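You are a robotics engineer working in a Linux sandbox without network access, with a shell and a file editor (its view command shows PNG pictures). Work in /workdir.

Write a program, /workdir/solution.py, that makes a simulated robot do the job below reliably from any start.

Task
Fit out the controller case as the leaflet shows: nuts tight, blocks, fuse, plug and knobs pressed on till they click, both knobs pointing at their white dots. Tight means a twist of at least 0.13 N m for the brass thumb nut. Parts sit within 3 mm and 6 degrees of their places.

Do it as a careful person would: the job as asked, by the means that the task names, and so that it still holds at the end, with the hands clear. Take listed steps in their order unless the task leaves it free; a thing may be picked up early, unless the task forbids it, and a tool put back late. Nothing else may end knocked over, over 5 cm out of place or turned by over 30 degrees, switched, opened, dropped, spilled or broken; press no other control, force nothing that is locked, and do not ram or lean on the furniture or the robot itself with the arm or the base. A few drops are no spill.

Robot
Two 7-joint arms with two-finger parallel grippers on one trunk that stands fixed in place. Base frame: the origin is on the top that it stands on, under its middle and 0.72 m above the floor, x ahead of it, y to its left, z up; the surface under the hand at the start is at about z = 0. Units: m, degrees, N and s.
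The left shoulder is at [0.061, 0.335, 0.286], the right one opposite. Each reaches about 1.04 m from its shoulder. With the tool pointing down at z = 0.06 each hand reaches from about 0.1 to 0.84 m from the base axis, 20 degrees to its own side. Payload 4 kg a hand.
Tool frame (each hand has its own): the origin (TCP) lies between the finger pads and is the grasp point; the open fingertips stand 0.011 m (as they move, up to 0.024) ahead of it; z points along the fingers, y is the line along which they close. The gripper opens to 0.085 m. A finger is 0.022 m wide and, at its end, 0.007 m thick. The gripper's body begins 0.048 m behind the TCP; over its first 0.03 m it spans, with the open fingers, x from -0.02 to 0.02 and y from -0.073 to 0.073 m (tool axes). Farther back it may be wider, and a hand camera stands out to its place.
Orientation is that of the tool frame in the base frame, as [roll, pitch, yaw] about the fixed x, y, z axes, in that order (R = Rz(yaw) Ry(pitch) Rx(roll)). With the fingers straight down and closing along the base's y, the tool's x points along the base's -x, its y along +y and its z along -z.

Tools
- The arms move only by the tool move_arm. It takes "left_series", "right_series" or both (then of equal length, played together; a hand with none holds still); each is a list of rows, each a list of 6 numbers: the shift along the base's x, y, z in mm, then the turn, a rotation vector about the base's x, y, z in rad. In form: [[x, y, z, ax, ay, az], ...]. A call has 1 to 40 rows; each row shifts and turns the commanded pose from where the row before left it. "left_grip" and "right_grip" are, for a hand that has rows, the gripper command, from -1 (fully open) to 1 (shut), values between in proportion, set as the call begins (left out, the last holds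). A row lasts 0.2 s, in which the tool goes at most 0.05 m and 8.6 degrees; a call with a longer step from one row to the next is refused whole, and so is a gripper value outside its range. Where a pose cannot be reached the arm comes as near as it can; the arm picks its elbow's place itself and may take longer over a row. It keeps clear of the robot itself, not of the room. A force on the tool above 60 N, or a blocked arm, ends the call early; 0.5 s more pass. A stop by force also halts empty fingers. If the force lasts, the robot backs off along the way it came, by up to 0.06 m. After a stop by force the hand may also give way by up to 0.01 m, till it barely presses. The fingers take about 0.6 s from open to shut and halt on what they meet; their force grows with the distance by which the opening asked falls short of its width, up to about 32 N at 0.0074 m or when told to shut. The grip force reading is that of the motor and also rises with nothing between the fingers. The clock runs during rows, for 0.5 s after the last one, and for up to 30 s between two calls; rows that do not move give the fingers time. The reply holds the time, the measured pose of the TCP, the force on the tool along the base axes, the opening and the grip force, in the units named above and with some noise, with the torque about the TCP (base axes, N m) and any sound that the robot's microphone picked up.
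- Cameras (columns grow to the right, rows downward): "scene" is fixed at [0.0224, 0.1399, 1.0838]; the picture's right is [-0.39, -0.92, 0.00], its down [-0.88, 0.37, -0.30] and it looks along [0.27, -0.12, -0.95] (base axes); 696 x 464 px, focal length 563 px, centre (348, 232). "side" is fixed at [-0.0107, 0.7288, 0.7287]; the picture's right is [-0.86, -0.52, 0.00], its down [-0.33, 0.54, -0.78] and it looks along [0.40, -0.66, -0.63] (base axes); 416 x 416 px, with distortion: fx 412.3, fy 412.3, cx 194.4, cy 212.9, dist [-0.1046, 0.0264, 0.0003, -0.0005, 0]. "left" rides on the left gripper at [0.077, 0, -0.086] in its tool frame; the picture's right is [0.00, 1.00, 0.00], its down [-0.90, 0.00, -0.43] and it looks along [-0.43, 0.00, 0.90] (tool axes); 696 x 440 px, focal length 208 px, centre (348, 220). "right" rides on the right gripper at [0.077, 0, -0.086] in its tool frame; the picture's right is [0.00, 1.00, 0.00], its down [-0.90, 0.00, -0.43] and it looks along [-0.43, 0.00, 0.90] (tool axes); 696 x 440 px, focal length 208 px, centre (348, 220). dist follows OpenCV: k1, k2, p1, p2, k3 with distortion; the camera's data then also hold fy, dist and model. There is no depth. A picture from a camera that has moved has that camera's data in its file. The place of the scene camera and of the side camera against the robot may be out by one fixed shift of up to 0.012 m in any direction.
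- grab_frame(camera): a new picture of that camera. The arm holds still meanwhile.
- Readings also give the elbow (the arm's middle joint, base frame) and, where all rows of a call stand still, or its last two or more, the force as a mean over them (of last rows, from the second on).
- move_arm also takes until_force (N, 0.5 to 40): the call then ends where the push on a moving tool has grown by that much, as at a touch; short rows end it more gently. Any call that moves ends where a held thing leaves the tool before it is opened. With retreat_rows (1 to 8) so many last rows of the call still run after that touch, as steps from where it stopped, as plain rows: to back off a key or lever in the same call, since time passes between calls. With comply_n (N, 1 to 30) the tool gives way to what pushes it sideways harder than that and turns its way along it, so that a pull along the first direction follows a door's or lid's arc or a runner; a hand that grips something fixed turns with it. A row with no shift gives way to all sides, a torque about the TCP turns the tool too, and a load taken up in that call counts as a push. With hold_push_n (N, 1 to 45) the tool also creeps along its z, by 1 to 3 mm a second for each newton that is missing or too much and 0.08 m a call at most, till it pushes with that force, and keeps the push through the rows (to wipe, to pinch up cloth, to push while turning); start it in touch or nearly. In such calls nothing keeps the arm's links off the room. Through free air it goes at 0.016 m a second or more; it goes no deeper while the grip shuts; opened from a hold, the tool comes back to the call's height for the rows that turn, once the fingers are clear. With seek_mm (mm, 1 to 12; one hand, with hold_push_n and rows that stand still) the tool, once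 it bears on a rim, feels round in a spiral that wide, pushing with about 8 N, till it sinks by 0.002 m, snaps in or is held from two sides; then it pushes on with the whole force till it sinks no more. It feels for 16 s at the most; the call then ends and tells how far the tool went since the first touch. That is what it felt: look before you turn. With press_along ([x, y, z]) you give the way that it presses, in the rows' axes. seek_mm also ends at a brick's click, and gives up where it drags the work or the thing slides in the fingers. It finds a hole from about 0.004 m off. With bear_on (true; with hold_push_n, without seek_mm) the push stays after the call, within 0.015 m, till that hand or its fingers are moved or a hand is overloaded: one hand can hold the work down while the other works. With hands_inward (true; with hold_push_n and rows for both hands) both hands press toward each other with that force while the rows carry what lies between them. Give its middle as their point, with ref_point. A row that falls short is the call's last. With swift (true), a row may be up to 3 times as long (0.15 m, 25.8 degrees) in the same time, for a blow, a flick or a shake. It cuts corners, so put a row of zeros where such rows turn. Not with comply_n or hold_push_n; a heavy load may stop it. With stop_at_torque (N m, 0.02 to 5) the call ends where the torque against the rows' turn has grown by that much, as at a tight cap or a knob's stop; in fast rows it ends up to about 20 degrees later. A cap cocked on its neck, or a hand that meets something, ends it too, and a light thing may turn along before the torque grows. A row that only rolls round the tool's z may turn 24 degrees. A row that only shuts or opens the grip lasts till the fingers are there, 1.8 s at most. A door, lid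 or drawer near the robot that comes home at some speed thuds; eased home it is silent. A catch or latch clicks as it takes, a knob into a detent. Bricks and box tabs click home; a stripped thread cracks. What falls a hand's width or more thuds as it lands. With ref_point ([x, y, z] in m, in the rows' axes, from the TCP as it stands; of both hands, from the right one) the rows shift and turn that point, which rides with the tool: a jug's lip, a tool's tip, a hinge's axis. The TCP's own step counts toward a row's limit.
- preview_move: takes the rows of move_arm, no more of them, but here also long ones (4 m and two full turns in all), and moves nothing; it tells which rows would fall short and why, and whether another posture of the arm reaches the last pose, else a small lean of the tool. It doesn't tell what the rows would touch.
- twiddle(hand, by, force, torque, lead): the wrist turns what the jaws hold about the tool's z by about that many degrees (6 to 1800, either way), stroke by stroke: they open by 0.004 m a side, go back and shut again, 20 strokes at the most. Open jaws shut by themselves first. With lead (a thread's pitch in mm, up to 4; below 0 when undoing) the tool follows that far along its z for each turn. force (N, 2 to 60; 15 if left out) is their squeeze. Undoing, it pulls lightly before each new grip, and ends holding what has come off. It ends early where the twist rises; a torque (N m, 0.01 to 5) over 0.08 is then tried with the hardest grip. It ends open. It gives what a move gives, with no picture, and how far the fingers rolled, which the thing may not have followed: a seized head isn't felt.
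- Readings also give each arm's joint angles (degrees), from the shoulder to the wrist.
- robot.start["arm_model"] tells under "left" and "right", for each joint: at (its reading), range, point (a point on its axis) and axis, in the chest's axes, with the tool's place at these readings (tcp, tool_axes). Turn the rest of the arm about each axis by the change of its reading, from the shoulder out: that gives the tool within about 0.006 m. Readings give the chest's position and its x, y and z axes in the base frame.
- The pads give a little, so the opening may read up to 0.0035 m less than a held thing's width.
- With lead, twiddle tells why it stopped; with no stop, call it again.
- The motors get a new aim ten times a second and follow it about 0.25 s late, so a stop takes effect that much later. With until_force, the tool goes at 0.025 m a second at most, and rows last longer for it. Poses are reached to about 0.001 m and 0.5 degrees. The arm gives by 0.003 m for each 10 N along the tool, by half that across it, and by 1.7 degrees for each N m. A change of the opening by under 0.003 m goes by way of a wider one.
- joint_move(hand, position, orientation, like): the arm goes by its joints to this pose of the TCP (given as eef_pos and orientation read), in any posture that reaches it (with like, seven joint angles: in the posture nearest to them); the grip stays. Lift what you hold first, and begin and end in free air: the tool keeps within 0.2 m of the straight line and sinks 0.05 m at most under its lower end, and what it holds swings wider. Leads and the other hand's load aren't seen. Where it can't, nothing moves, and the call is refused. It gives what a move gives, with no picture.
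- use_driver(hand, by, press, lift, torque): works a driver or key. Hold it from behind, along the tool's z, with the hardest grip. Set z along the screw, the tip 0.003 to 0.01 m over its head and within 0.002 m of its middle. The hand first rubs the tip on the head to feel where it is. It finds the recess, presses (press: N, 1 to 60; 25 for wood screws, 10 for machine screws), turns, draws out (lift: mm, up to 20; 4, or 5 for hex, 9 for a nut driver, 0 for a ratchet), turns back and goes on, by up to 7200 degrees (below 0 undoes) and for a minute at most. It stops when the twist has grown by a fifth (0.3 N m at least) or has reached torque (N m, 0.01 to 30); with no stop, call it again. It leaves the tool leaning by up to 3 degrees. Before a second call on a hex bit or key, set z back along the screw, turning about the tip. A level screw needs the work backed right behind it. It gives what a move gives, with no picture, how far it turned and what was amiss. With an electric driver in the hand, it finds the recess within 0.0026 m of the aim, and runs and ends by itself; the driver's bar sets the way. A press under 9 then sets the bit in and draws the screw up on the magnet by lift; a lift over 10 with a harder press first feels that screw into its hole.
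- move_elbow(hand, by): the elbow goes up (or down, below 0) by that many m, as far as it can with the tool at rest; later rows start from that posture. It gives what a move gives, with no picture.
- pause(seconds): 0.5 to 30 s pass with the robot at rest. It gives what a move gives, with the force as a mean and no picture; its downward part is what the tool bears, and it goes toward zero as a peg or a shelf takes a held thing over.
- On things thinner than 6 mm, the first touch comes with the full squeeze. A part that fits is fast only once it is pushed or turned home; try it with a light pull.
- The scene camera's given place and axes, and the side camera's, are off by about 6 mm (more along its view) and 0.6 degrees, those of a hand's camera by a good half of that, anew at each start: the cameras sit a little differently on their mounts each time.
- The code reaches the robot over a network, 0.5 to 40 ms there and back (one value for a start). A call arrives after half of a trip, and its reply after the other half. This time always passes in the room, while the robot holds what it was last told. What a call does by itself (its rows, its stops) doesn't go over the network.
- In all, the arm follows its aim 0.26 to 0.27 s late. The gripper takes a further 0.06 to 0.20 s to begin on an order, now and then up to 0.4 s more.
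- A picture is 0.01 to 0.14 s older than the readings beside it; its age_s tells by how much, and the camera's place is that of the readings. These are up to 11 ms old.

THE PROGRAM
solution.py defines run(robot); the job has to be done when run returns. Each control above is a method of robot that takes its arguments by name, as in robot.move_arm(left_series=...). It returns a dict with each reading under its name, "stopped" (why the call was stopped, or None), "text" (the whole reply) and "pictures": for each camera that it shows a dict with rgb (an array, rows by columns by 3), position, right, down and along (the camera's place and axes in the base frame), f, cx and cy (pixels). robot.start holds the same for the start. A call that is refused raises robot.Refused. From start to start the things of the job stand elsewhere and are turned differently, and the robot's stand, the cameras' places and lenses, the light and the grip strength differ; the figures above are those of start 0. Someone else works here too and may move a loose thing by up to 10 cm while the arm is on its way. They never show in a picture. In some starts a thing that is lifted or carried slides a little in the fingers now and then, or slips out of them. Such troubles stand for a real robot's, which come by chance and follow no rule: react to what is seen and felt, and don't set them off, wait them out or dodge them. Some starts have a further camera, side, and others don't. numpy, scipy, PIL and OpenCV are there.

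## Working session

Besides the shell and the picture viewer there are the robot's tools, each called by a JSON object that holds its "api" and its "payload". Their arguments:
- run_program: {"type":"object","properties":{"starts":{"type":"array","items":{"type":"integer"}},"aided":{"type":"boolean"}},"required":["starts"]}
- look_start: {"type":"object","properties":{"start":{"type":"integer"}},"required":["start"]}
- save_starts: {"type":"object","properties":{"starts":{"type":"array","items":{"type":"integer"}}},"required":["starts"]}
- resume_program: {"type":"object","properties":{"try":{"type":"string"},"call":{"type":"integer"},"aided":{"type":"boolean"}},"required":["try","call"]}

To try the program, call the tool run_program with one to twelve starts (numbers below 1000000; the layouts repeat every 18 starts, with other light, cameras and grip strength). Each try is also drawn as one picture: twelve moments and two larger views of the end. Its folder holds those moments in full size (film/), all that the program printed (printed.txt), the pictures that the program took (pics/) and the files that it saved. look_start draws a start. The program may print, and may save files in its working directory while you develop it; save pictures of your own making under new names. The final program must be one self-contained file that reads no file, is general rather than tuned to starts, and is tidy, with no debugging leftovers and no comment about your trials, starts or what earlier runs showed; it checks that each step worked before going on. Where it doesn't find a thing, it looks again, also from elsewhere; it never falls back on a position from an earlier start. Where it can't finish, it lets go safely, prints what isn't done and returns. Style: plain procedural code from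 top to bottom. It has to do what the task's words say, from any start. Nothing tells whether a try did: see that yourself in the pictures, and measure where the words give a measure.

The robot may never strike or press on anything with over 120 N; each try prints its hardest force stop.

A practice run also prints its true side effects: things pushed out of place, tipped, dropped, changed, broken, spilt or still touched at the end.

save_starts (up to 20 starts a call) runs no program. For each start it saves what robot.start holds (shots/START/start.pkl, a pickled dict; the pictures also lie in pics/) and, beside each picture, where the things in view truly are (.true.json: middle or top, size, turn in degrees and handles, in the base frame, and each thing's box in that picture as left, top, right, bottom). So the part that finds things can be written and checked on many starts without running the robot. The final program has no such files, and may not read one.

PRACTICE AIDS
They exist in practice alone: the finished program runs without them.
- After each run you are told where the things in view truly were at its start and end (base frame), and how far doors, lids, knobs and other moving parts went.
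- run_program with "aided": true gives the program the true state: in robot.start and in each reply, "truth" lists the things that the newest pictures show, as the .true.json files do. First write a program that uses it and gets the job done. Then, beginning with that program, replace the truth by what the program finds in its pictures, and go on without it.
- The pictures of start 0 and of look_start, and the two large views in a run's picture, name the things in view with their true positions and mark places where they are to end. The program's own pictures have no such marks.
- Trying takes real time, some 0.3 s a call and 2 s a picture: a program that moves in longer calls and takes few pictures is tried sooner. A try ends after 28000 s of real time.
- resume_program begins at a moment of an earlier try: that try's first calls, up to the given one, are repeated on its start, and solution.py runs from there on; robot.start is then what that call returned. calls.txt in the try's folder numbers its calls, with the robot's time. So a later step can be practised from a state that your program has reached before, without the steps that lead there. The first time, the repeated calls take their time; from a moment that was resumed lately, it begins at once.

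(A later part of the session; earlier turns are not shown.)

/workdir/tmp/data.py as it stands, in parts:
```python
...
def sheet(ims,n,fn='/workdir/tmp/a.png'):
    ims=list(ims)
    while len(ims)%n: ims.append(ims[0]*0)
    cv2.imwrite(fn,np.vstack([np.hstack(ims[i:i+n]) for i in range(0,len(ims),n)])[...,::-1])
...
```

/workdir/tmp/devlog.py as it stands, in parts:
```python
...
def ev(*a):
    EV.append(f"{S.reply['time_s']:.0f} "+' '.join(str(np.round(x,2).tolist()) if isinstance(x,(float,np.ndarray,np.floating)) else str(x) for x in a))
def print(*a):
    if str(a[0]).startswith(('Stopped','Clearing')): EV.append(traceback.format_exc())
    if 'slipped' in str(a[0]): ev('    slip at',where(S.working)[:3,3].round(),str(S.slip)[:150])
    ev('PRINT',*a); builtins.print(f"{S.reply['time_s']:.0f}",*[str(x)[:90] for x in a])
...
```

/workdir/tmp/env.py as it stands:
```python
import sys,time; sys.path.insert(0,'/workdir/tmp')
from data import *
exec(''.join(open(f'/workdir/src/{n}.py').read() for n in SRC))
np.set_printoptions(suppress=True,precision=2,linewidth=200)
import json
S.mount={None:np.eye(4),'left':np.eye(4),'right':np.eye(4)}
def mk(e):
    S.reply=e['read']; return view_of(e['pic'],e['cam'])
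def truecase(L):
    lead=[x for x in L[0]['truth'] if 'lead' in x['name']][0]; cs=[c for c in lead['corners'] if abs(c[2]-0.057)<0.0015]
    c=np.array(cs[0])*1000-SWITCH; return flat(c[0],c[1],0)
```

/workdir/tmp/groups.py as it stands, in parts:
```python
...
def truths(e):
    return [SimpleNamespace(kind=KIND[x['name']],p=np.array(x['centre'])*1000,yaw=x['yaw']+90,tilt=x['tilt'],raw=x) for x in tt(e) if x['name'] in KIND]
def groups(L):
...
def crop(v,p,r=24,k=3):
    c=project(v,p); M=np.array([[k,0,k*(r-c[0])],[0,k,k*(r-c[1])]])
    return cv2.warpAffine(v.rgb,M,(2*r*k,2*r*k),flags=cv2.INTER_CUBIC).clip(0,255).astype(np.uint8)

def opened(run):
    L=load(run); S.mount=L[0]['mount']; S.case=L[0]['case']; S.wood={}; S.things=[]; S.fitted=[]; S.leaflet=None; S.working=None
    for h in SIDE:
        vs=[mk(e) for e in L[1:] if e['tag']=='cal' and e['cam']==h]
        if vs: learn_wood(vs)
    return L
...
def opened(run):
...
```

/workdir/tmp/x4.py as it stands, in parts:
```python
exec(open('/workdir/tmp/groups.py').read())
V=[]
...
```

```bash
cd /workdir; export OMP_NUM_THREADS=1 OPENBLAS_NUM_THREADS=1; awk '$0~/ 6(3[5-9]|4[0-9])\./' runs/040_start22/calls.txt | cut -c1-260 | head -14; head -3 runs/040_start22/calls.txt | cut -c1-200; cat > tmp/x1.py <<'E'
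exec(open('/workdir/tmp/groups.py').read())
import sys
L=opened(sys.argv[1]); ims=[]
for i in map(int,sys.argv[2:]):
    e=L[i]; v=mk(e); t=[t for t in truths(e) if t.kind=='plug']
    p=t[0].p if t else e.get('target',np.array([400,100,0]))
    im=crop(v,p,60,3).copy(); cv2.putText(im,f"#{i} {e['t']:.0f}",(5,15),0,.5,(0,0,255)); ims.append(im)
sheet(ims,4)
E
python tmp/x1.py 040_start22 71 72 73 74 75 76 77 78 79 80 81 82
```

```text
335 635.6 s move_arm
336 637.9 s joint_move
337 639.1 s joint_move
338 640.1 s pause
339 640.1 s grab_frame
340 641.1 s joint_move
341 643.2 s move_arm
342 646.2 s move_arm
343 647.4 s move_arm
344 648.5 s move_arm
1 4.2 s joint_move
2 7.7 s joint_move
3 8.7 s pause
cal 040_start22 [394.94  10.18] 0.02
```

View /workdir/tmp/a.png

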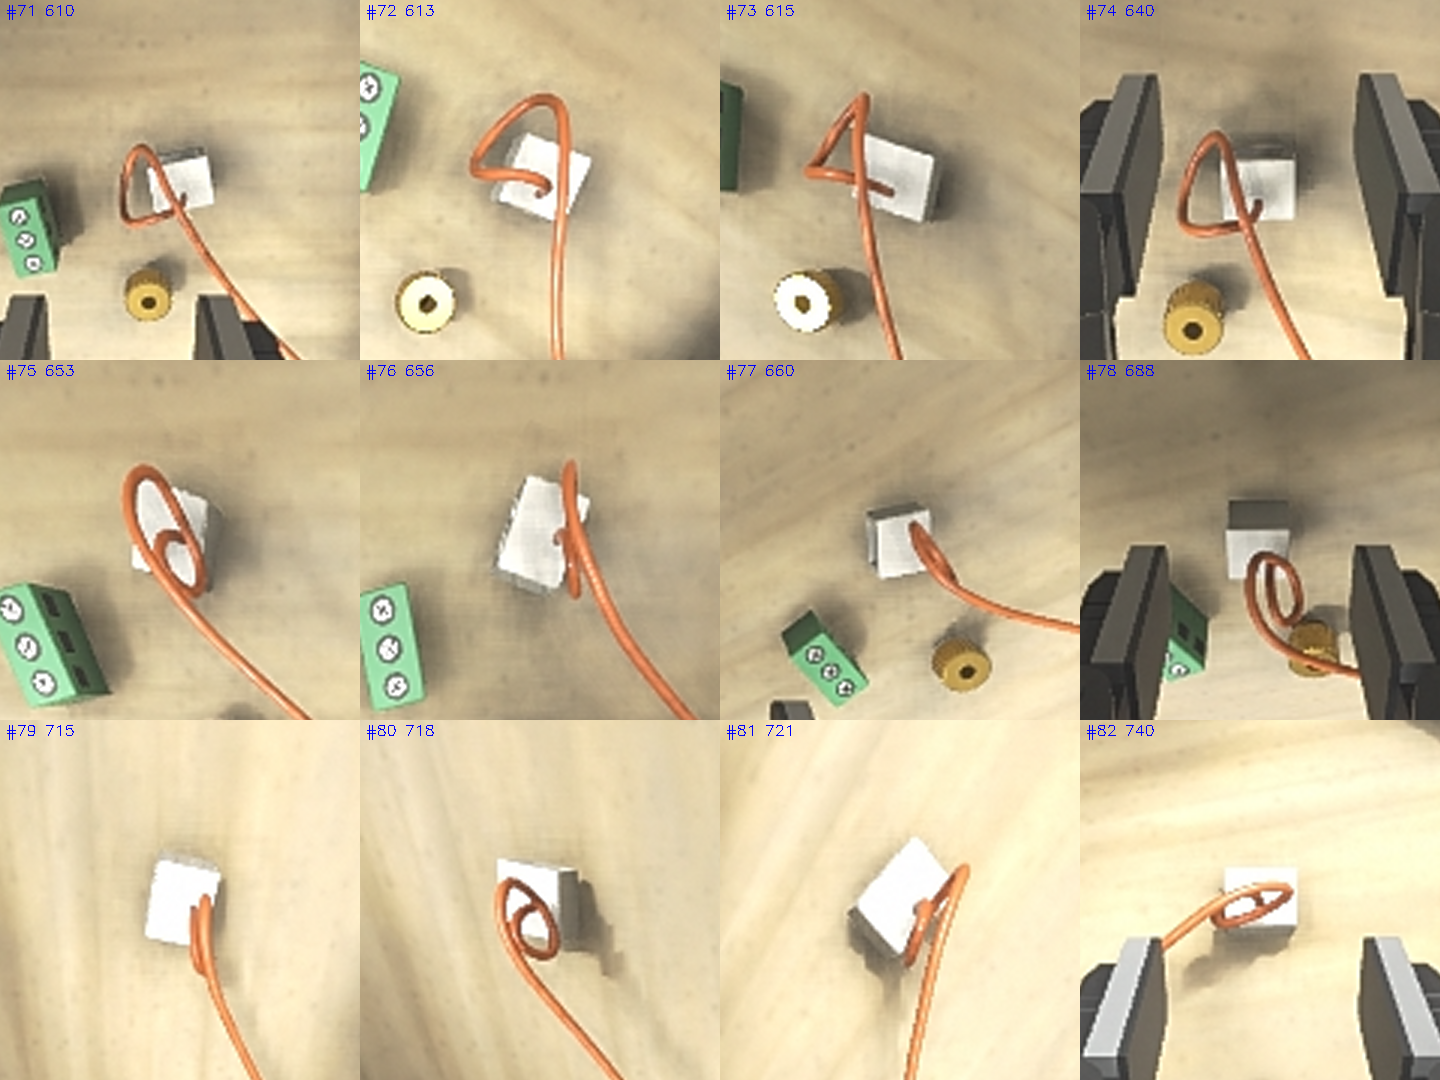

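```bash
cd /workdir; cat > tmp/x7.py <<'E'
import sys,re
for r in sys.argv[1:]:
    r,*tr=r.split(':'); ls=open(f'runs/{r}/ev.txt').read().replace("'","").split('\n'); print('##',r); on=not tr; last=''
    for l in ls:
        m=re.match(r'\d+ == trial (\d+)',l)
        if m:
            on=not tr or m.group(1) in tr
            if on: print('==',m.group(1),last)
        if 'DROP' in l: last=l
        if not on: continue
        m=re.match(r'(\d+) inspect (\w+) .*?(#\d+).*?-> (None|\w+\[.*?\] y\S+ t\S+ q\S+)( \(err .*?\))?',l)
        if m: print(' ',m.group(1),m.group(3),m.group(4),(m.group(5) or '').replace('err ','').replace(', ',',')); continue
        if re.match(r'\d+ staging',l): print('     st',re.sub(r'\.0|,','',l.split('staging')[1])[:60]); continue
        if ' pick ' in l: print('     pick',re.sub(r'\.0|,','',l.split('pick')[1])[:90])
        if 'PRINT' in l or 'thud' in l or 'blocked' in l: print('     !',l[:80].replace('PRINT',''))
        if ' shut ' in l: print('       shut',l.split()[2])
E
python tmp/x7.py 040_start7:0 040_start43:0 040_start25:0 040_start26:0 | cut -c1-120
```

```text
## 040_start7
== 0 
  188 #33 None 
  201 #36 plug[457, 183, 7] y-80 t90 q1.18  ([0.5,0.4,-0.5] -179 tilt 90)
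     st  plug (1318 right 0 [415 231 6] -0 -243)
     pick  plug right lean 0 cost 1318 w18 g38 across -80 [-4 0 20] e [35 6 4]
       shut 18.3
  249 #40 plug[415, 231, 7] y-64 t90 q1.07  ([0.3,0.1,-0.5] -180 tilt 90)
     st  plug (700 left 45 [395 270 12] 1 -234)
     pick  plug left lean 45 cost 700 w21 g41 across 26 [4.3 0 25] e [-13 25 28]
       shut 25.7
  311 #44 plug[395, 268, 9] y124 t0 q1.38  ([0.5,0.5,0.0] 1 tilt 0)
     pick  plug left lean 0 cost 445 w21 g31 across 34 [-4 0 22] e [-0 0 40]
       shut 28.8
     ! 325  the fingers didnt close on the plug alone
  335 #48 plug[397, 275, 9] y135 t0 q1.35  ([-0.1,-0.2,0.0] -0 tilt 0)
     pick  plug left lean 15 cost 497 w21 g31 across 45 [-6.3 0 23.2] e [7 -7 39]
       shut 25.6
     ! 353  the plug slipped out of the fingers
  363 #52 plug[403, 274, 9] y143 t0 q1.44  ([0.3,0.6,0.0] 0 tilt 0)
     pick  plug left lean 15 cost 487 w21 g31 across 53 [-6.3 0 23.2] e [8 -6 39]
       shut 21.9
     ! 393  the plug has shifted in the fingers
  414 #57 plug[445, 234, 11] y50 t10 q1.43  ([0.1,-0.0,0.5] -0 tilt 8)
     pick  plug left lean 0 cost 87 w21 g31 across -40 [-4 0 21.8] e [0 0 0]
       shut 21.1
     ! 441     move_arm {left_grip: 0.05882352941176472} -> None [heard: thud] [473.7, 
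## 040_start43
== 0 
  158 #26 plug[456, 183, 7] y99 t90 q1.14  ([0.3,0.4,-0.5] 0 tilt 90)
     st  plug (642 left 45 [394 269 12] 1 -234)
     pick  plug left lean 45 cost 642 w21 g41 across 9 [4.3 0 25] e [-5 28 28]
       shut 25.7
  223 #30 plug[398, 266, 9] y112 t0 q1.41  ([0.4,-0.0,0.0] 1 tilt 0)
     pick  plug left lean 0 cost 416 w21 g31 across 22 [-4 0 22] e [-0 0 40]
       shut 27.9
     ! 239  the fingers didnt close on the plug alone
  250 #34 plug[399, 271, 9] y123 t0 q1.36  ([-0.1,-0.1,0.0] 1 tilt 0)
     pick  plug left lean 15 cost 480 w21 g31 across 33 [-6.3 0 23.2] e [0 0 0]
       shut 21.0
     ! 274  the plug has shifted in the fingers
  295 #39 plug[444, 231, 9] y52 t0 q1.31  ([-0.3,-0.9,-1.0] -0 tilt 5)
     pick  plug left lean 0 cost 73 w21 g31 across -38 [-4 0 22] e [0 0 0]
       shut 21.1
     ! 323     move_arm {left_grip: 0.05882352941176472} -> None [heard: thud] [457.3, 
## 040_start25
== 0 
  153 #26 plug[457, 184, 7] y99 t90 q1.17  ([0.7,0.6,-0.5] 0 tilt 90)
     st  plug (689 left 45 [395 269 12] 1 -234)
     pick  plug left lean 45 cost 689 w21 g41 across 9 [4.3 0 25] e [-5 28 28]
       shut 25.5
  216 #30 plug[399, 266, 9] y114 t0 q1.42  ([0.4,0.2,0.0] 0 tilt 0)
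     pick  plug left lean 0 cost 395 w21 g31 across 24 [-4 0 22] e [0 0 0]
       shut 21.8
     ! 248     move_arm {left_grip: 0.05882352941176472} -> None [heard: thud] [412.9, 
## 040_start26
== 0 
  168 #25 plug[16, 111, 12] y-63 t40 q1.31  ([-0.4,-0.3,0.2] 6 tilt 44)
     st  plug (125 right 15 [121 222 13] 1 -123)
     pick  plug right lean 15 cost 125 w21 g41 across 22 [0.5 0 16.7] e [13 -33 4]
       shut 21.3
  234 #29 plug[121, 226, 11] y-105 t45 q1.21  ([-0.5,0.5,-0.0] 1 tilt 39)
     st  plug (1487 right 15 [163 231 7] -0 -165)
     pick  plug right lean 15 cost 1487 w21 g41 across 165 [-6.9 0 20] e [-3 -10 39]
       shut 20.7
  289 #33 plug[180, 243, 12] y35 t159 q1.29  ([-0.3,-0.6,0.5] -179 tilt 156)
     st  plug None
     st  plug (42 right 0 [178 277 13] -1 -146)
     pick  plug right lean 0 cost 42 w21 g41 across -56 [4 0 15.2] e [0 0 0]
       shut 21.1
  363 #37 plug[177, 274, 12] y22 t158 q1.13  ([-0.2,0.3,0.6] -179 tilt 156)
     st  plug None
     st  plug (28 right 15 [178 274 13] -1 -204)
     pick  plug right lean 15 cost 28 w21 g41 across -69 [0.7 0 17.6] e [0 0 0]
       shut 21.1
  424 #41 plug[173, 278, 11] y0 t159 q0.68  ([-0.5,0.5,0.4] -180 tilt 156)
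     st  plug None
     st  plug (71 right 15 [159 278 12] -1 -221)
     pick  plug right lean 15 cost 71 w21 g41 across -90 [4.6 0 16.8] e [0 0 0]
       shut 21.3
  488 #45 None 
  498 #48 None 
  518 #51 None 
  533 #54 None 
  548 #57 None 
  557 #60 None 
  576 #61 None 
  620 #70 None 
  637 #73 None 
  650 #76 None 
  664 #79 None 
  680 #82 None 
  694 #85 None 
  708 #88 None 
  763 #97 None 
  775 #100 None 
  798 #103 None 
  812 #106 None 
  836 #109 None 
  860 #112 None 
  870 #115 None 
  905 #123 None 
  929 #126 None 
  937 #129 None 
  957 #130 None 
  970 #133 None 
  994 #136 None 
  1011 #139 plug[154, 283, 12] y5 t158 q1.42  ([-0.1,-0.0,0.5] -177 tilt 156)
     st  plug None
     st  plug (295 right 15 [140 281 13] -1 -218)
     pick  plug right lean 15 cost 295 w21 g28 across -87 [0.7 0 17.7] e [0 0 0]
       shut 21.3
  1091 #143 plug[137, 282, 12] y9 t156 q1.34  ([-0.6,0.0,0.1] -179 tilt 154)
     st  plug None
     st  plug (292 right 30 [234 278 10] 0 -153)
     pick  plug right lean 30 cost 292 w21 g41 across -82 [-1.3 0 20.8] e [20 3 35]
       shut 21.1
  1169 #147 plug[224, 277, 11] y-177 t45 q1.21  ([-0.4,0.1,-0.0] 0 tilt 39)
     pick  plug left lean 45 cost 814 w21 g31 across -87 [1.9 0 21.1] e [28 2 28]
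       shut 22.0
```

```bash
cd /workdir && ls && wc -l src/*.py && cat tmp/build.sh
```

```text
__pycache__
lib0.py
pics
runs
shots
solution.py
src
start0
t1.py
t2.py
t3.py
t4.py
t5.py
t6.py
t7.py
t8.py
t9.py
tmp
vis0.py
  123 src/a_base.py
  275 src/b_arm.py
   69 src/c_look.py
  122 src/c_see.py
  222 src/d_shape.py
  197 src/d_think.py
   88 src/d_where.py
  587 src/e_job.py
   28 src/f_main.py
 1711 total
cd /workdir; cat src/a_base.py src/b_arm.py src/c_look.py src/c_see.py src/d_shape.py src/d_think.py src/d_where.py src/e_job.py src/f_main.py > solution.py
[ "$1" = dev ] && cat tmp/devlog.py >> solution.py
python -c "exec(open('/workdir/solution.py').read())"
```

```bash
cd /workdir && cat src/e_job.py
```

```text
# ---------------------------------------------------------------- choosing grasps

def upright(T):
    return T[2, 2] > 0.9


def lean_of(T):
    return np.degrees(np.arccos(np.clip(-T[2, 2], -1, 1)))


def height_of(kind, T):
    up = np.abs(T[2, :3])
    if kind in ROUND:
        up = np.array([norm(up[:2]), 0, up[2]])
    return min(up @ SIZE[kind], 17.6 if kind == "nut" else np.inf)


def spans(thing, firm):
    """Where the fingers can close on a thing: heading, width, offset along its side, and skew.

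    A firm grasp is square and covers the side. The plug is pinched beside its lead, or a little away from it.
    """
    R, size, loose = thing.T[:3, :3], SIZE[thing.kind], not firm and thing.kind != "board"
    if thing.kind in ROUND and abs(R[2, 2]) > 0.9:
        return [(across, size[0], offset, 0) for across in range(0, 360, 15) for offset in (0, -6, 6)[:1 + 2 * loose]]
    if thing.kind in ROUND:
        R = np.c_[(0, 0, 1), np.cross(R[:, 2], (0, 0, 1)), R[:, 2]]
    offsets = [(0, -4, 4, -8, 8) if loose else (0,)] * 2 + [(0, -4, 4, -8, 8) if loose else ()]
    if thing.kind == "plug":
        offsets[0] = (-14, 14) if loose else ()
        offsets[1] = (4,) if firm and upright(thing.T) else offsets[1]
    if thing.kind == "board":
        offsets[1] = ()
    return [(heading(side * R[:, i]) + skew, size[i], side * offset, abs(skew)) for i in range(3) if abs(R[2, i]) < 0.5
            for side in (1, -1) for offset in offsets[i] for skew in (0, -15, 15)[:1 + 2 * loose]]


def room(hand, T, gap, boxes):
    """The clearance at a low tool pose and at hover height over it; below zero if it won't do."""
    low, balls = solve(hand, T), gripper(gap)
    high, points = None if low is None else solve(hand, at_height(T, HOVER)), apply(T, balls[:, :3])
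    across_wall = len(set(in_case(points[points[:, 2] < RIM + 3]))) > 1
    if high is None or np.abs(high - low).max() > 45 or points[:, 2].min() < 1.5 or across_wall:
        return -1.0
    return min(clearance(hand, q, balls, boxes) for q in (low, high))


def lead_met(lead, balls, above):
    """How many points of the lead are at the balls, or up to so far above them."""
    balls = balls[balls[:, 2] - balls[:, 3] < lead[:, 2].max(initial=0) + 5]
    over = lead[:, 2:] - balls[:, 2]
    return (np.hypot(cdist(lead[:, :2], balls[:, :2]), over - np.clip(over, 0, above)) < balls[:, 3] + 5).any(1).sum()


def approach(thing, way, lead):
    """Cost and start of the last leg to a grasp: straight down or, to pass the lead, along or across the fingers.

    Leaning fingers come at the plug from behind; from above or ahead they would hook its lead when they turn it.
    """
    fingers = np.vstack([carried(way.take, gripper(gap)) for gap in (way.gap, way.width)])
    body = np.vstack([carried(thing.T @ np.diag([k, k, k, 1]), outline(thing.kind)) for k in (0.3, 1)])
    plug, side = thing.kind == "plug", way.take[:3, 0] * (35, 35, 0) / norm(way.take[:2, 0])
    lifted = fingers if plug else np.vstack([fingers, body])
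    entries = [(-40 * way.take[:3, 2], lifted), (side + (0, 0, 4), fingers), (-side + (0, 0, 4), fingers)]
    least, best = lead_met(lead, lifted, 200), np.zeros(3)
    if plug and lean_of(way.take) > 25:
        least, entries = np.inf, [(entry, moving) for entry, moving in entries if entry @ way.take[:3, 2] < 0]
    for entry, moving in entries:
        met = least and lead_met(lead - entry, lifted, 200)
        if met < least:
            met += max(lead_met(lead - entry * share, moving, 0) for share in np.linspace(0, 1, 5))
        if met < least and all(room(way.hand, leg @ way.take, way.gap, way.boxes) > 2
                               and distance(carried(leg, body), way.boxes) > 2
                               for leg in (shift(*entry / 2), shift(*entry))):
            least, best = met, entry
    return (300 if plug and least < np.inf else SNAG) * (least > 0) + min(10 * least, 300) + norm(best), best


def alike(T, other):
    return norm((T - other)[:3, 3]) < 10 and abs(T[:3, 1] @ other[:3, 1]) > 0.93 and T[:3, 2] @ other[:3, 2] > 0.98


def grasp_poses(thing, leans, firm):
    """Tool poses for taking a thing, each with the width to be gripped, the skew, and a cost for being off true."""
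    height = height_of(thing.kind, thing.T)
    tips = 12 if thing.kind == "board" else np.clip(height - 11, 3, 8) if upright(thing.T) else 2.5
    tips = thing.T[2, 3] - height / 2 + max(tips, 4.2 * in_case(thing.T[:3, 3]))
    for (across, width, offset, skew), lean in itertools.product(spans(thing, firm), leans):
        c, s = np.cos(np.radians(lean)), np.sin(np.radians(lean))
        middle = flat(*thing.T[:2, 3], across - 90, tips + 9 * c + 11 * abs(s))
        for back in (0, 3, 6, 9) if lean and not offset and not upright(thing.T) else (0,):
            T = middle @ shift(offset - back * np.sign(s)) @ turn("y", -lean) @ DOWN @ shift(z=-15)
            yield T, width, skew, 10 * (2 * back + abs(offset) + skew) + 4 * abs(lean)


def grasps(thing, leans, firm):
    """The ways in which the hands can take a thing where it lies: the handiest first, and those that failed last."""
    lead = S.lead[(S.lead[:, 2] > 15) & (norm(S.lead - thing.T[:3, 3], axis=1) < 170)]
    lead, ways, plug = np.unique(np.round(lead / 3), axis=0) * 3, [], thing.kind == "plug"
    slack = 6 if firm or plug and not upright(thing.T) else 12
    for hand in S.hands:
        boxes = obstacles(hand, thing)
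        for T, width, skew, cost in grasp_poses(thing, leans, firm):
            for spare in (20, 12) if skew else (10, 7) if firm and plug else (20, 12, 7):
                free = room(hand, T, width + spare, boxes)
                if free > max(0, 1 + spare / 5 - S.troubles / 2):
                    way = SimpleNamespace(hand=hand, take=T, width=width, gap=width + spare, grasp=gripped(thing, T),
                                          slack=slack if skew or plug else 1.5, boxes=boxes)
                    way.cost, way.entry = approach(thing, way, lead)
                    way.cost += cost + 6 * (20 - spare) - 6 * min(free, 10) + effort(hand, T)
                    way.cost += np.random.uniform(0, 40 * S.troubles) + 2000 * sum(alike(T, F) for F in S.failed)
                    ways.append(way)
                    break
    return sorted(ways, key=lambda way: way.cost)


def effort(hand, T):
    """A cost for the way to a tool pose, for changing arms, and for a wrist that is turned over."""
    q = solve(hand, T)
    return np.abs(q - joints(hand)).max() / 4 + 40 * (hand != S.working) + 4 * max(0, abs(q[4]) - 90)


def gripped(thing, tool):
    """The thing's pose in the tool frame, once the fingers have centred and squared it."""
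    H = inv(tool) @ thing.T
    H[1, 3] = 0
    axis = H[:3, np.abs(H[1, :3]).argmax()]
    if thing.kind in ROUND and abs(H[1, 2]) < 0.7:
        axis = np.array([0, 1, 0]) - H[1, 2] * H[:3, 2]
    square = Rotation.align_vectors([[0, np.sign(axis[1]), 0]], [axis])[0]
    H[:3, :3] = square.as_matrix() @ H[:3, :3]
    return H


def bearing(p):
    """The direction in which a place lies from the switch, against the case's x."""
    return (heading(apply(inv(S.case), (*p[:2], 0)) - SWITCH) + 90) % 360 - 90


def bend(plug):
    """How far the plug is turned away from the line of its lead; the lead's last bit tells which way round."""
    R = inv(S.case) @ plug.T
    angle = wrap(heading((R[0, 0] + R[1, 1], R[1, 0] - R[0, 1])) - bearing(plug.T[:3, 3]))
    near = apply(inv(plug.T), S.lead[norm(S.lead - plug.T[:3, 3], axis=1) < 40])
    return angle - 360 * np.sign(angle) * (abs(angle) > 110 and near[:, 1].sum() * angle < 0)


def turned(way, put):
    """How far the hand turns about the vertical between taking and putting, counting whole turns."""
    path = [links(way.hand, q)[2] for q in np.linspace(solve(way.hand, way.take), solve(way.hand, put), 12)]
    return sum(wrap(heading(b[:2, 1]) - heading(a[:2, 1])) for a, b in zip(path, path[1:]))


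def fitting_plan(thing, seats):
    """Cost, way and seat for bringing a thing straight to one of the seats, without winding up the lead."""
    plans, plug, steepest = [], thing.kind == "plug", 2 if thing.kind == "nut" else 32
    wound = bearing(thing.T[:3, 3]) + bend(thing) if plug else 0
    for leans in ((0,), (15, -15, 30, -30), (45, -45)):
        for way, seat in itertools.product(grasps(thing, leans, True)[:60], seats):
            put = seat @ inv(way.grasp)
            free = room(way.hand, put, way.width + 8, way.boxes) if lean_of(put) < steepest else -1
            if free < 1.5 or plug and abs(wound + turned(way, put)) > 150 + 50 * S.troubles:
                continue
            start, end = (SIDE[way.hand] * solve(way.hand, T)[6] for T in (way.take, put))
            cost = way.cost + 4 * lean_of(put) - 6 * min(free, 8) + abs(end - start) / 4
            cost += 600 * any(solve(way.hand, at_height(seat @ turn("z", error) @ inv(way.grasp), HOVER)) is None
                              for error in (-15, 15))
            if thing.kind != "nut" or -150 < end < -95:
                plans.append((cost, way, seat))
        if any(cost < 300 for cost, _, _ in plans):
            break
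    return min(plans, key=lambda plan: plan[0], default=NO_PLAN)


def swung_lead(plug, spot):
    """Where the lead may lie once the plug has been moved round the switch to this spot."""
    switch = apply(S.case, SWITCH)
    sway = shift(*switch) @ turn("z", bearing(spot) - bearing(plug.T[:3, 3])) @ shift(*-switch)
    return np.vstack([apply(sway, S.lead), np.linspace(switch, (*spot[:2], 13), 40)])


def free_spots(thing):
    """Bare places on the bench, well apart, where a thing can be set down; the handiest first.

    The plug, which its lead easily tips over, goes no farther than it takes to get the lead off the other parts.
    """
    boxes, need = obstacles(S.working, thing), 140 if thing.kind == "board" else 45
    others = [(other.T[:2, 3], 25) for other in S.things if other is not thing]
    others += [(p[:2], 4) for colour, places in S.hints.items() for p in places[:3 * (colour != "white")]]
    taken = np.vstack([S.clutter] + [p for p, _ in others] + [p[:2] for p in S.hints.get("white", [])[:2]])

    def cost(p):
        if thing.kind != "plug":
            return norm(p - S.case[:3, 3]) + norm(p - thing.T[:3, 3]) / 2
        lead = swung_lead(thing, p)[:, :2]
        in_the_way = sum(weight * max(0, 50 - norm(lead - q, axis=1).min()) for q, weight in others)
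        return norm(p - thing.T[:3, 3]) + in_the_way

    local = grid(np.arange(-200, 161, 20), np.arange(-400, 341, 20), [5])
    local = local[np.abs(local[:, 1]) > 125 + need]
    if thing.kind == "plug":
        radius = np.clip(norm((thing.T[:3, 3] - apply(S.case, SWITCH))[:2]), 190, 240)
        local = np.vstack([circle(radius + more, 72, 5)[4:25] for more in (0, 20, -25)]) + np.r_[SWITCH[:2], 0]
    spots = []
    for p in sorted(apply(S.case, local), key=cost):
        if len(spots) == 12 or any(norm(p[:2] - spot) < 40 for spot in spots):
            continue
        bare = min(distance(np.r_[p, 0][None], boxes), norm(taken - p[:2], axis=1).min()) > need
        if bare and (thing.kind == "plug" or norm(S.lead[:, :2] - p[:2], axis=1).min(initial=np.inf) > need):
            spots.append(p[:2])
    return spots


def awkwardness(kind, T):
    """How far a part that lies so is from upright, from 0 to 2; the plug is hardest to right from its end."""
    return 1 - T[2, 2] - 0.35 * abs(T[2, 0]) * (kind == "plug")


def landing(thing, grasp, spot, yaw):
    """The least awkward pose in which the wrist can release a thing so held, with the fingers just off the bench."""
    side = 0 if abs(grasp[1, 2]) > 0.7 else 2
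    leans = wrap(heading((-grasp[2, side], -grasp[0, side])) + 90 * np.arange(4))
    T = min((turn("z", yaw) @ turn("y", -lean) @ DOWN @ grasp for lean in leans if abs(lean) < 50),
            key=lambda T: awkwardness(thing.kind, T))
    T[:3, 3] = *spot, 0
    return at_height(T, max(height_of(thing.kind, T) / 2, 2 - carried(T @ inv(grasp), gripper(0))[:, 2].min()))


def movings(thing, leans):
    """The ways to take a thing so that it can be set down again, one of each sort, with the awkwardness then left."""
    ways = {}
    for way in grasps(thing, leans, False):
        goal = landing(thing, way.grasp, (0, 0), 0)
        way.left = awkwardness(thing.kind, goal)
        if goal[2, 3] - height_of(thing.kind, goal) / 2 < 4.5:
            ways.setdefault((way.hand, round(way.take[2, 0], 1), heading(way.take[:2, 1]) // 40), way)
    return list(ways.values())


def promising(thing, T, seats):
    """Whether a thing at this pose could be brought to one of the seats or, if it isn't upright, nearer to that."""
    if thing.kind == "plug" and upright(T) and not upright(thing.T):
        return True
    now = thing.T, S.lead
    thing.T, S.lead = T, S.lead[:0] if thing.kind == "plug" else S.lead
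    plan = fitting_plan(thing, seats) if upright(T) else staging_plan(thing, seats, righting=True)
    thing.T, S.lead = now
    return plan[0] < SNAG / 2


def winds_lead(plug, twist, most):
    """Whether so much turn of the plug against its lead is more than allowed, or bends the lead too far."""
    return abs(twist) > most + 15 * S.troubles or abs(twist) > 20 and abs(twist + bend(plug)) > 150


def staging_plan(thing, seats, righting=False):
    """Cost, way and goal for moving a thing to a free spot; a promising one, if seats are given."""
    plug, better, useless = thing.kind == "plug", awkwardness(thing.kind, thing.T) - 0.3, set()
    ways = [way for way in movings(thing, (45, -45) if righting else (0, 15, -15, 30, -30, 45, -45))
            if way.left < better or not righting]
    for way in ways:
        way.cost += 2000 * way.left * (bool(seats) or not plug)
    spots = free_spots(thing)[:3 if righting else 12] if ways else []
    pairs = itertools.product(sorted(ways, key=lambda way: way.cost)[:80], enumerate(spots))
    for way, (i, spot) in sorted(pairs, key=lambda pair: pair[0].cost + 25 * pair[1][0]):
        sway = plug * (bearing(spot) - bearing(thing.T[:3, 3]))
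        twist = 50 if way.left < better else 140 if seats else 20
        for spin in SPINS:
            goal = landing(thing, way.grasp, spot, heading(way.take[:2, 1]) - 90 + sway + spin)
            put, sort = goal @ inv(way.grasp), (i, spin if plug or not upright(goal) else 0, round(way.left, 1))
            idle = norm(spot - thing.T[:2, 3]) < 25 and spin == 0 and way.left > better
            if idle or sort in useless or room(way.hand, put, way.width + 10, way.boxes) < 5:
                continue
            if abs(solve(way.hand, put)[4]) > 110 + 20 * S.troubles:
                continue
            if plug and winds_lead(thing, turned(way, put) - sway, twist):
                continue
            if not seats or promising(thing, goal, seats):
                return way.cost, way, goal
            useless.add(sort)
    return NO_PLAN


def neighbour(thing):
    """The loose part next to a thing, just looked at, or None."""
    near = [other for other in S.things if other is not thing and apart(other, thing) < 70]
    other = min(near, key=lambda other: apart(other, thing), default=None)
    return other and inspect(other.T[:3, 3], other.kind)


# ---------------------------------------------------------------- taking and setting down

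def sink(hand, depth, force):
    """Go straight down, or till something pushes back."""
    slide(hand, (0, 0, -depth), step=3.0, until_force=force)


def confirm(hand, thing):
    """Take a last look at a thing from just above it."""
    view = take_picture(hand)
    seen = polish(thing.kind, thing.T, [view], (1.5, 1.5, 0, 0, 0, 3))
    if seen.quality < 0.45 * thing.quality or apart(seen, thing) > 3:
        raise Trouble(f"the {thing.kind} isn't where it was")
    thing.T = pointing(seen.T, view)[0] if thing.kind == "knob" and upright(seen.T) else seen.T


def pick(thing, way):
    """Take the thing this way and lift it."""
    hand, aside = way.hand, shift(*way.entry[:2])
    S.failed.append(way.take)
    take_turn(hand)
    grip(hand, way.gap)
    travel(hand, at_height(aside @ way.take, HOVER))
    step_to(hand, shift(z=45) @ aside @ way.take)
    before = thing.T
    confirm(hand, thing)
    spin = heading((thing.T @ inv(before))[:2, 0])
    if thing.kind in ROUND and abs(before[2, 2]) > 0.9:
        if thing.kind == "knob" and upright(before) and abs(spin) > 15:
            raise Trouble("the knob points elsewhere than it seemed to")
        spin = 0
    take = flat(*thing.T[:2, 3], spin) @ shift(*-before[:2, 3]) @ way.take
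    step_to(hand, shift(z=max(28, way.entry[2])) @ aside @ take)
    for leg in ((0, 0, min(0, way.entry[2] - 28)), -way.entry):
        if any(leg) and slide(hand, leg, step=3.0, until_force=5):
            break
    if norm(where(hand)[:3, 3] - take[:3, 3]) > 4.5:
        raise Trouble(f"the fingers met something beside the {thing.kind}")
    grip(hand, 0)
    if not -max(2, way.slack - 4) < opening(hand) - way.width < way.slack:
        grip(hand, way.gap)
        raise Trouble(f"the fingers didn't close on the {thing.kind} alone")
    S.failed.pop()
    thing.grasp, thing.gap, S.held = gripped(thing, where(hand)), opening(hand), thing
    if any(slide(hand, leg, step=4.0, until_force=12) for leg in (way.entry, (0, 0, 20)) if any(leg)):
        let_go(hand, thing)
        S.failed.append(way.take)
        raise Trouble(f"the {thing.kind} doesn't come free")
    S.clutter = S.clutter[norm(S.clutter - thing.T[:2, 3], axis=1) > (150 if thing.kind == "board" else 32)]
    rise(hand)


def check_hold(hand, thing):
    """See whether the held thing has slid; a small slide, which shows across the line of sight, is allowed for."""
    tool = where(hand)
    seen = polish(thing.kind, tool @ thing.grasp, [take_picture(hand)], (1.5, 0, 1.5, 0, 2.5, 0), tool)
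    now, sight = inv(tool) @ seen.T, thing.grasp[:3, 3] - LENS
    across = np.cross((0, -1, 0), sight) / norm(sight)
    moved, share = across @ (now - thing.grasp)[:3, 3], across @ -tool[2, :3]
    slid = moved * share / (share ** 2 + 0.05)
    tipped = np.degrees(Rotation.from_matrix((now @ inv(thing.grasp))[:3, :3]).magnitude())
    if seen.quality < 0.45 or abs(moved) > 3.2 or tipped > (15 if thing.kind == "nut" else 10):
        raise Trouble(f"the {thing.kind} has shifted in the fingers")
    if abs(slid) > 1.5:
        thing.grasp = shift(*-slid * tool[2, :3]) @ thing.grasp


def bring(hand, thing, goal, above):
    """Carry the held thing to a height over its goal."""
    travel(hand, at_height(goal @ inv(thing.grasp), HOVER), thing)
    step_to(hand, shift(z=above) @ goal @ inv(thing.grasp))


def let_go(hand, thing):
    thing.T, S.held = where(hand) @ thing.grasp, None
    grip(hand, thing.gap + 9)
    slide(hand, -40 * where(hand)[:3, 2], step=8.0)
    rise(hand)


def set_down(hand, thing, goal):
    bring(hand, thing, goal, 16)
    sink(hand, 22, 3)
    if thing.kind == "plug":
        S.lead = swung_lead(thing, goal[:3, 3])
    let_go(hand, thing)


def recover():
    """After a mishap: raise the hand, and put down what it holds."""
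    hand, thing = S.working, S.held
    S.aim[hand] = where(hand)
    rise(hand)
    if thing is not None:
        boxes, now = obstacles(hand, thing), heading(where(hand)[:2, 1]) - 90
        for spot, yaw in itertools.product(free_spots(thing), SPINS):
            goal = landing(thing, thing.grasp, spot, now + yaw)
            put = goal @ inv(thing.grasp)
            if room(hand, put, thing.gap + 10, boxes) > 5:
                return set_down(hand, thing, goal)
        raise Trouble(f"there is no room to put the {thing.kind} down")


# ---------------------------------------------------------------- fitting

def over_seat(hand, thing, seat):
    return (where(hand) @ thing.grasp)[2, 3] - seat[2, 3]


def offer(hand, thing, seat):
    """Hold the part a little over its seat, allowing for how it sits in the fingers."""
    above = 20 if thing.kind in ("board", "knob") else 16
    bring(hand, thing, seat, above + 10)
    check_hold(hand, thing)
    step_to(hand, shift(z=above) @ seat @ inv(thing.grasp))
    S.clicked = False


def grip_again(hand, thing, T):
    """Close the fingers on a part that sits on the board at this pose, as they held it before."""
    take_turn(hand)
    rise(hand)
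    grip(hand, thing.gap + 9)
    travel(hand, at_height(T @ inv(thing.grasp), HOVER))
    step_to(hand, shift(z=22) @ T @ inv(thing.grasp))
    sink(hand, 22, 5)
    grip(hand, 0)
    if abs(opening(hand) - thing.gap) > 4 or over_seat(hand, thing, T) > 5:
        grip(hand, thing.gap + 9)
        raise Trouble(f"the fingers didn't get the {thing.kind} again")


def feel_in(hand, force, reach):
    """Feel round for the hole, and push the held part into it."""
    down = {} if lean_of(where(hand)) < 3 else {"press_along": [0, 0, -1]}
    rows(hand, [np.zeros(6)] * 2, hold_push_n=force, seek_mm=reach, **down)


def lay_board(hand, thing, seat):
    sink(hand, 26, 7)
    if over_seat(hand, thing, seat) > 3:
        feel_in(hand, 7, 4)
    let_go(hand, thing)


def twist_withstood(hand):
    """The most twist that the gripped nut withstands while the fingers turn on slowly over its facets."""
    twists = [0]
    roll(hand, 120, 3, stop_at_torque=0.25)
    while len(twists) < 25 and max(twists) < 0.2:
        roll(hand, 3, 3)
        twists.append(S.reply[hand + "_torque"][2])
    return max(twists)


def tighten(hand, home):
    """Run a started nut down stroke by stroke from this tool pose, and twist it tight."""
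    seated, twists = False, []
    for _ in range(22):
        grip(hand, 25)
        roll(hand, 20 - (heading(home[:2, 1]) - heading(where(hand)[:2, 1]) + 20) % 360, 14)
        if twists and (twists[-1] > TIGHT + 0.04 or sum(twist >= TIGHT for twist in twists) > 2):
            return
        slide(hand, (home - S.aim[hand])[:3, 3])
        grip(hand, 0)
        if opening(hand) < 12:
            grip(hand, 25)
            raise Trouble("the nut is gone from its stud")
        if seated:
            twists.append(twist_withstood(hand))
            seated = twists[-1] > TIGHT / 2
        else:
            seated = roll(hand, min(280, 160 - SIDE[hand] * joints(hand)[6]), 14, stop_at_torque=0.1)
    grip(hand, 25)
    raise Failure("a nut didn't come tight")


def screw_on(hand, thing, seat):
    """Set a nut on its stud, turn it till the thread holds against a pull, and tighten it."""
    sink(hand, max(over_seat(hand, thing, seat), 1), 3)
    if over_seat(hand, thing, seat) > 6:
        feel_in(hand, 5, 3)
    T = where(hand) @ thing.grasp
    if norm(T[:2, 3] - seat[:2, 3]) > 3:
        raise Trouble("the nut came down beside its stud")
    home = flat(*(T + seat)[:2, 3] / 2, heading(where(hand)[:2, 1]) - 90, seat[2, 3] + 22) @ DOWN
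    rows(hand, [[0, 0, 0, 0, 0, -np.radians(8)]] * 30, hold_push_n=4, stop_at_torque=0.2,
         ref_point=((T - where(hand))[:3, 3] / 1000).tolist())
    if slide(hand, (0, 0, 6), step=1.0, until_force=4) is None:
        raise Trouble("the nut's thread didn't take")
    thing.T, S.held = seat, None
    tighten(hand, home)
    rise(hand)


def press_on(hand, thing, seat):
    """Press a block, the fuse, a knob or the plug on till it clicks."""
    sink(hand, over_seat(hand, thing, seat) + 7, 12)
    if not S.clicked:
        slide(hand, (0, 0, 3))
        feel_in(hand, 16, 3)
    if not S.clicked:
        raise Trouble(f"the {thing.kind} didn't click home")
    slide(hand, (0, 0, -3))
    let_go(hand, thing)


def set_pointer(hand, thing, seat):
    """Look at a fitted knob from its dot's side, and turn it till it points there."""
    eyes = apply(seat, grid((-75, -95), (-12, 0, 12), (155, 180)))
    for attempt in range(6):
        view = look(seat[:3, 3], eyes, [hand]) or look(seat[:3, 3], eyes, S.hands)
        if view is None:
            break
        T, match = pointing(polish("knob", seat, [view], (1, 1, 0, 0, 0, 0)).T, view)
        error = heading((inv(seat) @ T)[:2, 0])
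        if match < 0.75:
            break
        if abs(error) < 2 + attempt / 3:
            return
        grip_again(hand, thing, shift(z=1) @ seat)
        rows(hand, [[0, 0, 0, 0, 0, -np.radians(np.clip(error, -30, 30)) / 6]] * 6,
             ref_point=((seat - where(hand))[:3, 3] / 1000).tolist())
        grip(hand, 24)
        slide(hand, (0, 0, 25), step=8.0)
        rise(hand)
    raise Trouble("the knob doesn't point at its dot")


def height_seen(thing, seat, count):
    """How far over its seat a part shows in so many views, noting just where it is; infinite if it isn't there."""
    views = look_around(seat[:3, 3], (260,) if thing.kind == "board" else (230,), count)
    if not views:
        return np.inf
    spread = (1, 1, 1.5, 0, 0, 0 if thing.kind in ROUND else 1)
    seen = best_of([polish(thing.kind, shift(z=z) @ seat, views, spread) for z in (0, 5, 10)])
    off = inv(seat) @ seen.T
    if seen.quality < 0.75 or norm(off[:2, 3]) > 2.5 or abs(heading(off[:2, 0])) > 5:
        return np.inf
    thing.T = seen.T
    return abs(off[2, 3])


def check_seat(thing, seat):
    if all(height_seen(thing, seat, count) > 2.3 for count in (3 if thing.kind == "board" else 2, 3)):
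        raise Trouble(f"the {thing.kind} doesn't sit right")


def fetch(kind, seats):
    """Take a part of this kind for a seat, and give hand, part and seat; or only move it, or what hinders it."""
    thing = locate(kind)
    (cost, way, goal), direct = fitting_plan(thing, seats), True
    if cost > SNAG / 2:
        staging = staging_plan(thing, seats)
        if staging[0] < cost - SNAG / 2:
            (cost, way, goal), direct = staging, False
    if way is None or cost > SNAG / 2 and S.cleared < 2:
        S.cleared, S.troubles = S.cleared + 1, S.troubles + 1
        thing = locate("plug") if way else neighbour(thing) or thing
        (_, way, goal), direct = staging_plan(thing, []), False
    if way is None:
        raise Trouble(f"no hand can take the {kind} where it lies")
    pick(thing, way)
    return (way.hand, thing, goal) if direct else set_down(way.hand, thing, goal)


def fit(kind, seat):
    """Fetch a part of this kind and fasten it at its seat; after a trouble, go on from where the part is then."""
    yaws = {"nut": range(0, 360, 15), "block4": (0, 180), "block3": (0, 180), "fuse": (0, 180)}.get(kind, (0,))
    S.troubles, S.cleared, S.failed, taken = 0, 0, [], None
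    for _ in range(20):
        try:
            left_there = taken and kind != "board" and S.held is None
            recover()
            if left_there and height_seen(thing, goal, 3) < 14:
                grip_again(hand, thing, shift(*(thing.T - goal)[:3, 3]) @ goal)
                S.held = thing
            else:
                taken = None
                taken = fetch(kind, [seat @ turn("z", yaw) for yaw in yaws])
                if taken:
                    hand, thing, goal = taken
                    offer(hand, thing, goal)
            if taken:
                {"board": lay_board, "nut": screw_on}.get(kind, press_on)(hand, thing, goal)
                if kind == "knob":
                    set_pointer(hand, thing, goal)
                check_seat(thing, goal)
                S.things = [other for other in S.things if other is not thing]
                S.fitted.append(thing)
                return
        except Trouble as trouble:
            print(f"{kind}: {trouble}")
            S.troubles += 1
    raise Failure(f"the {kind} couldn't be fitted")
```

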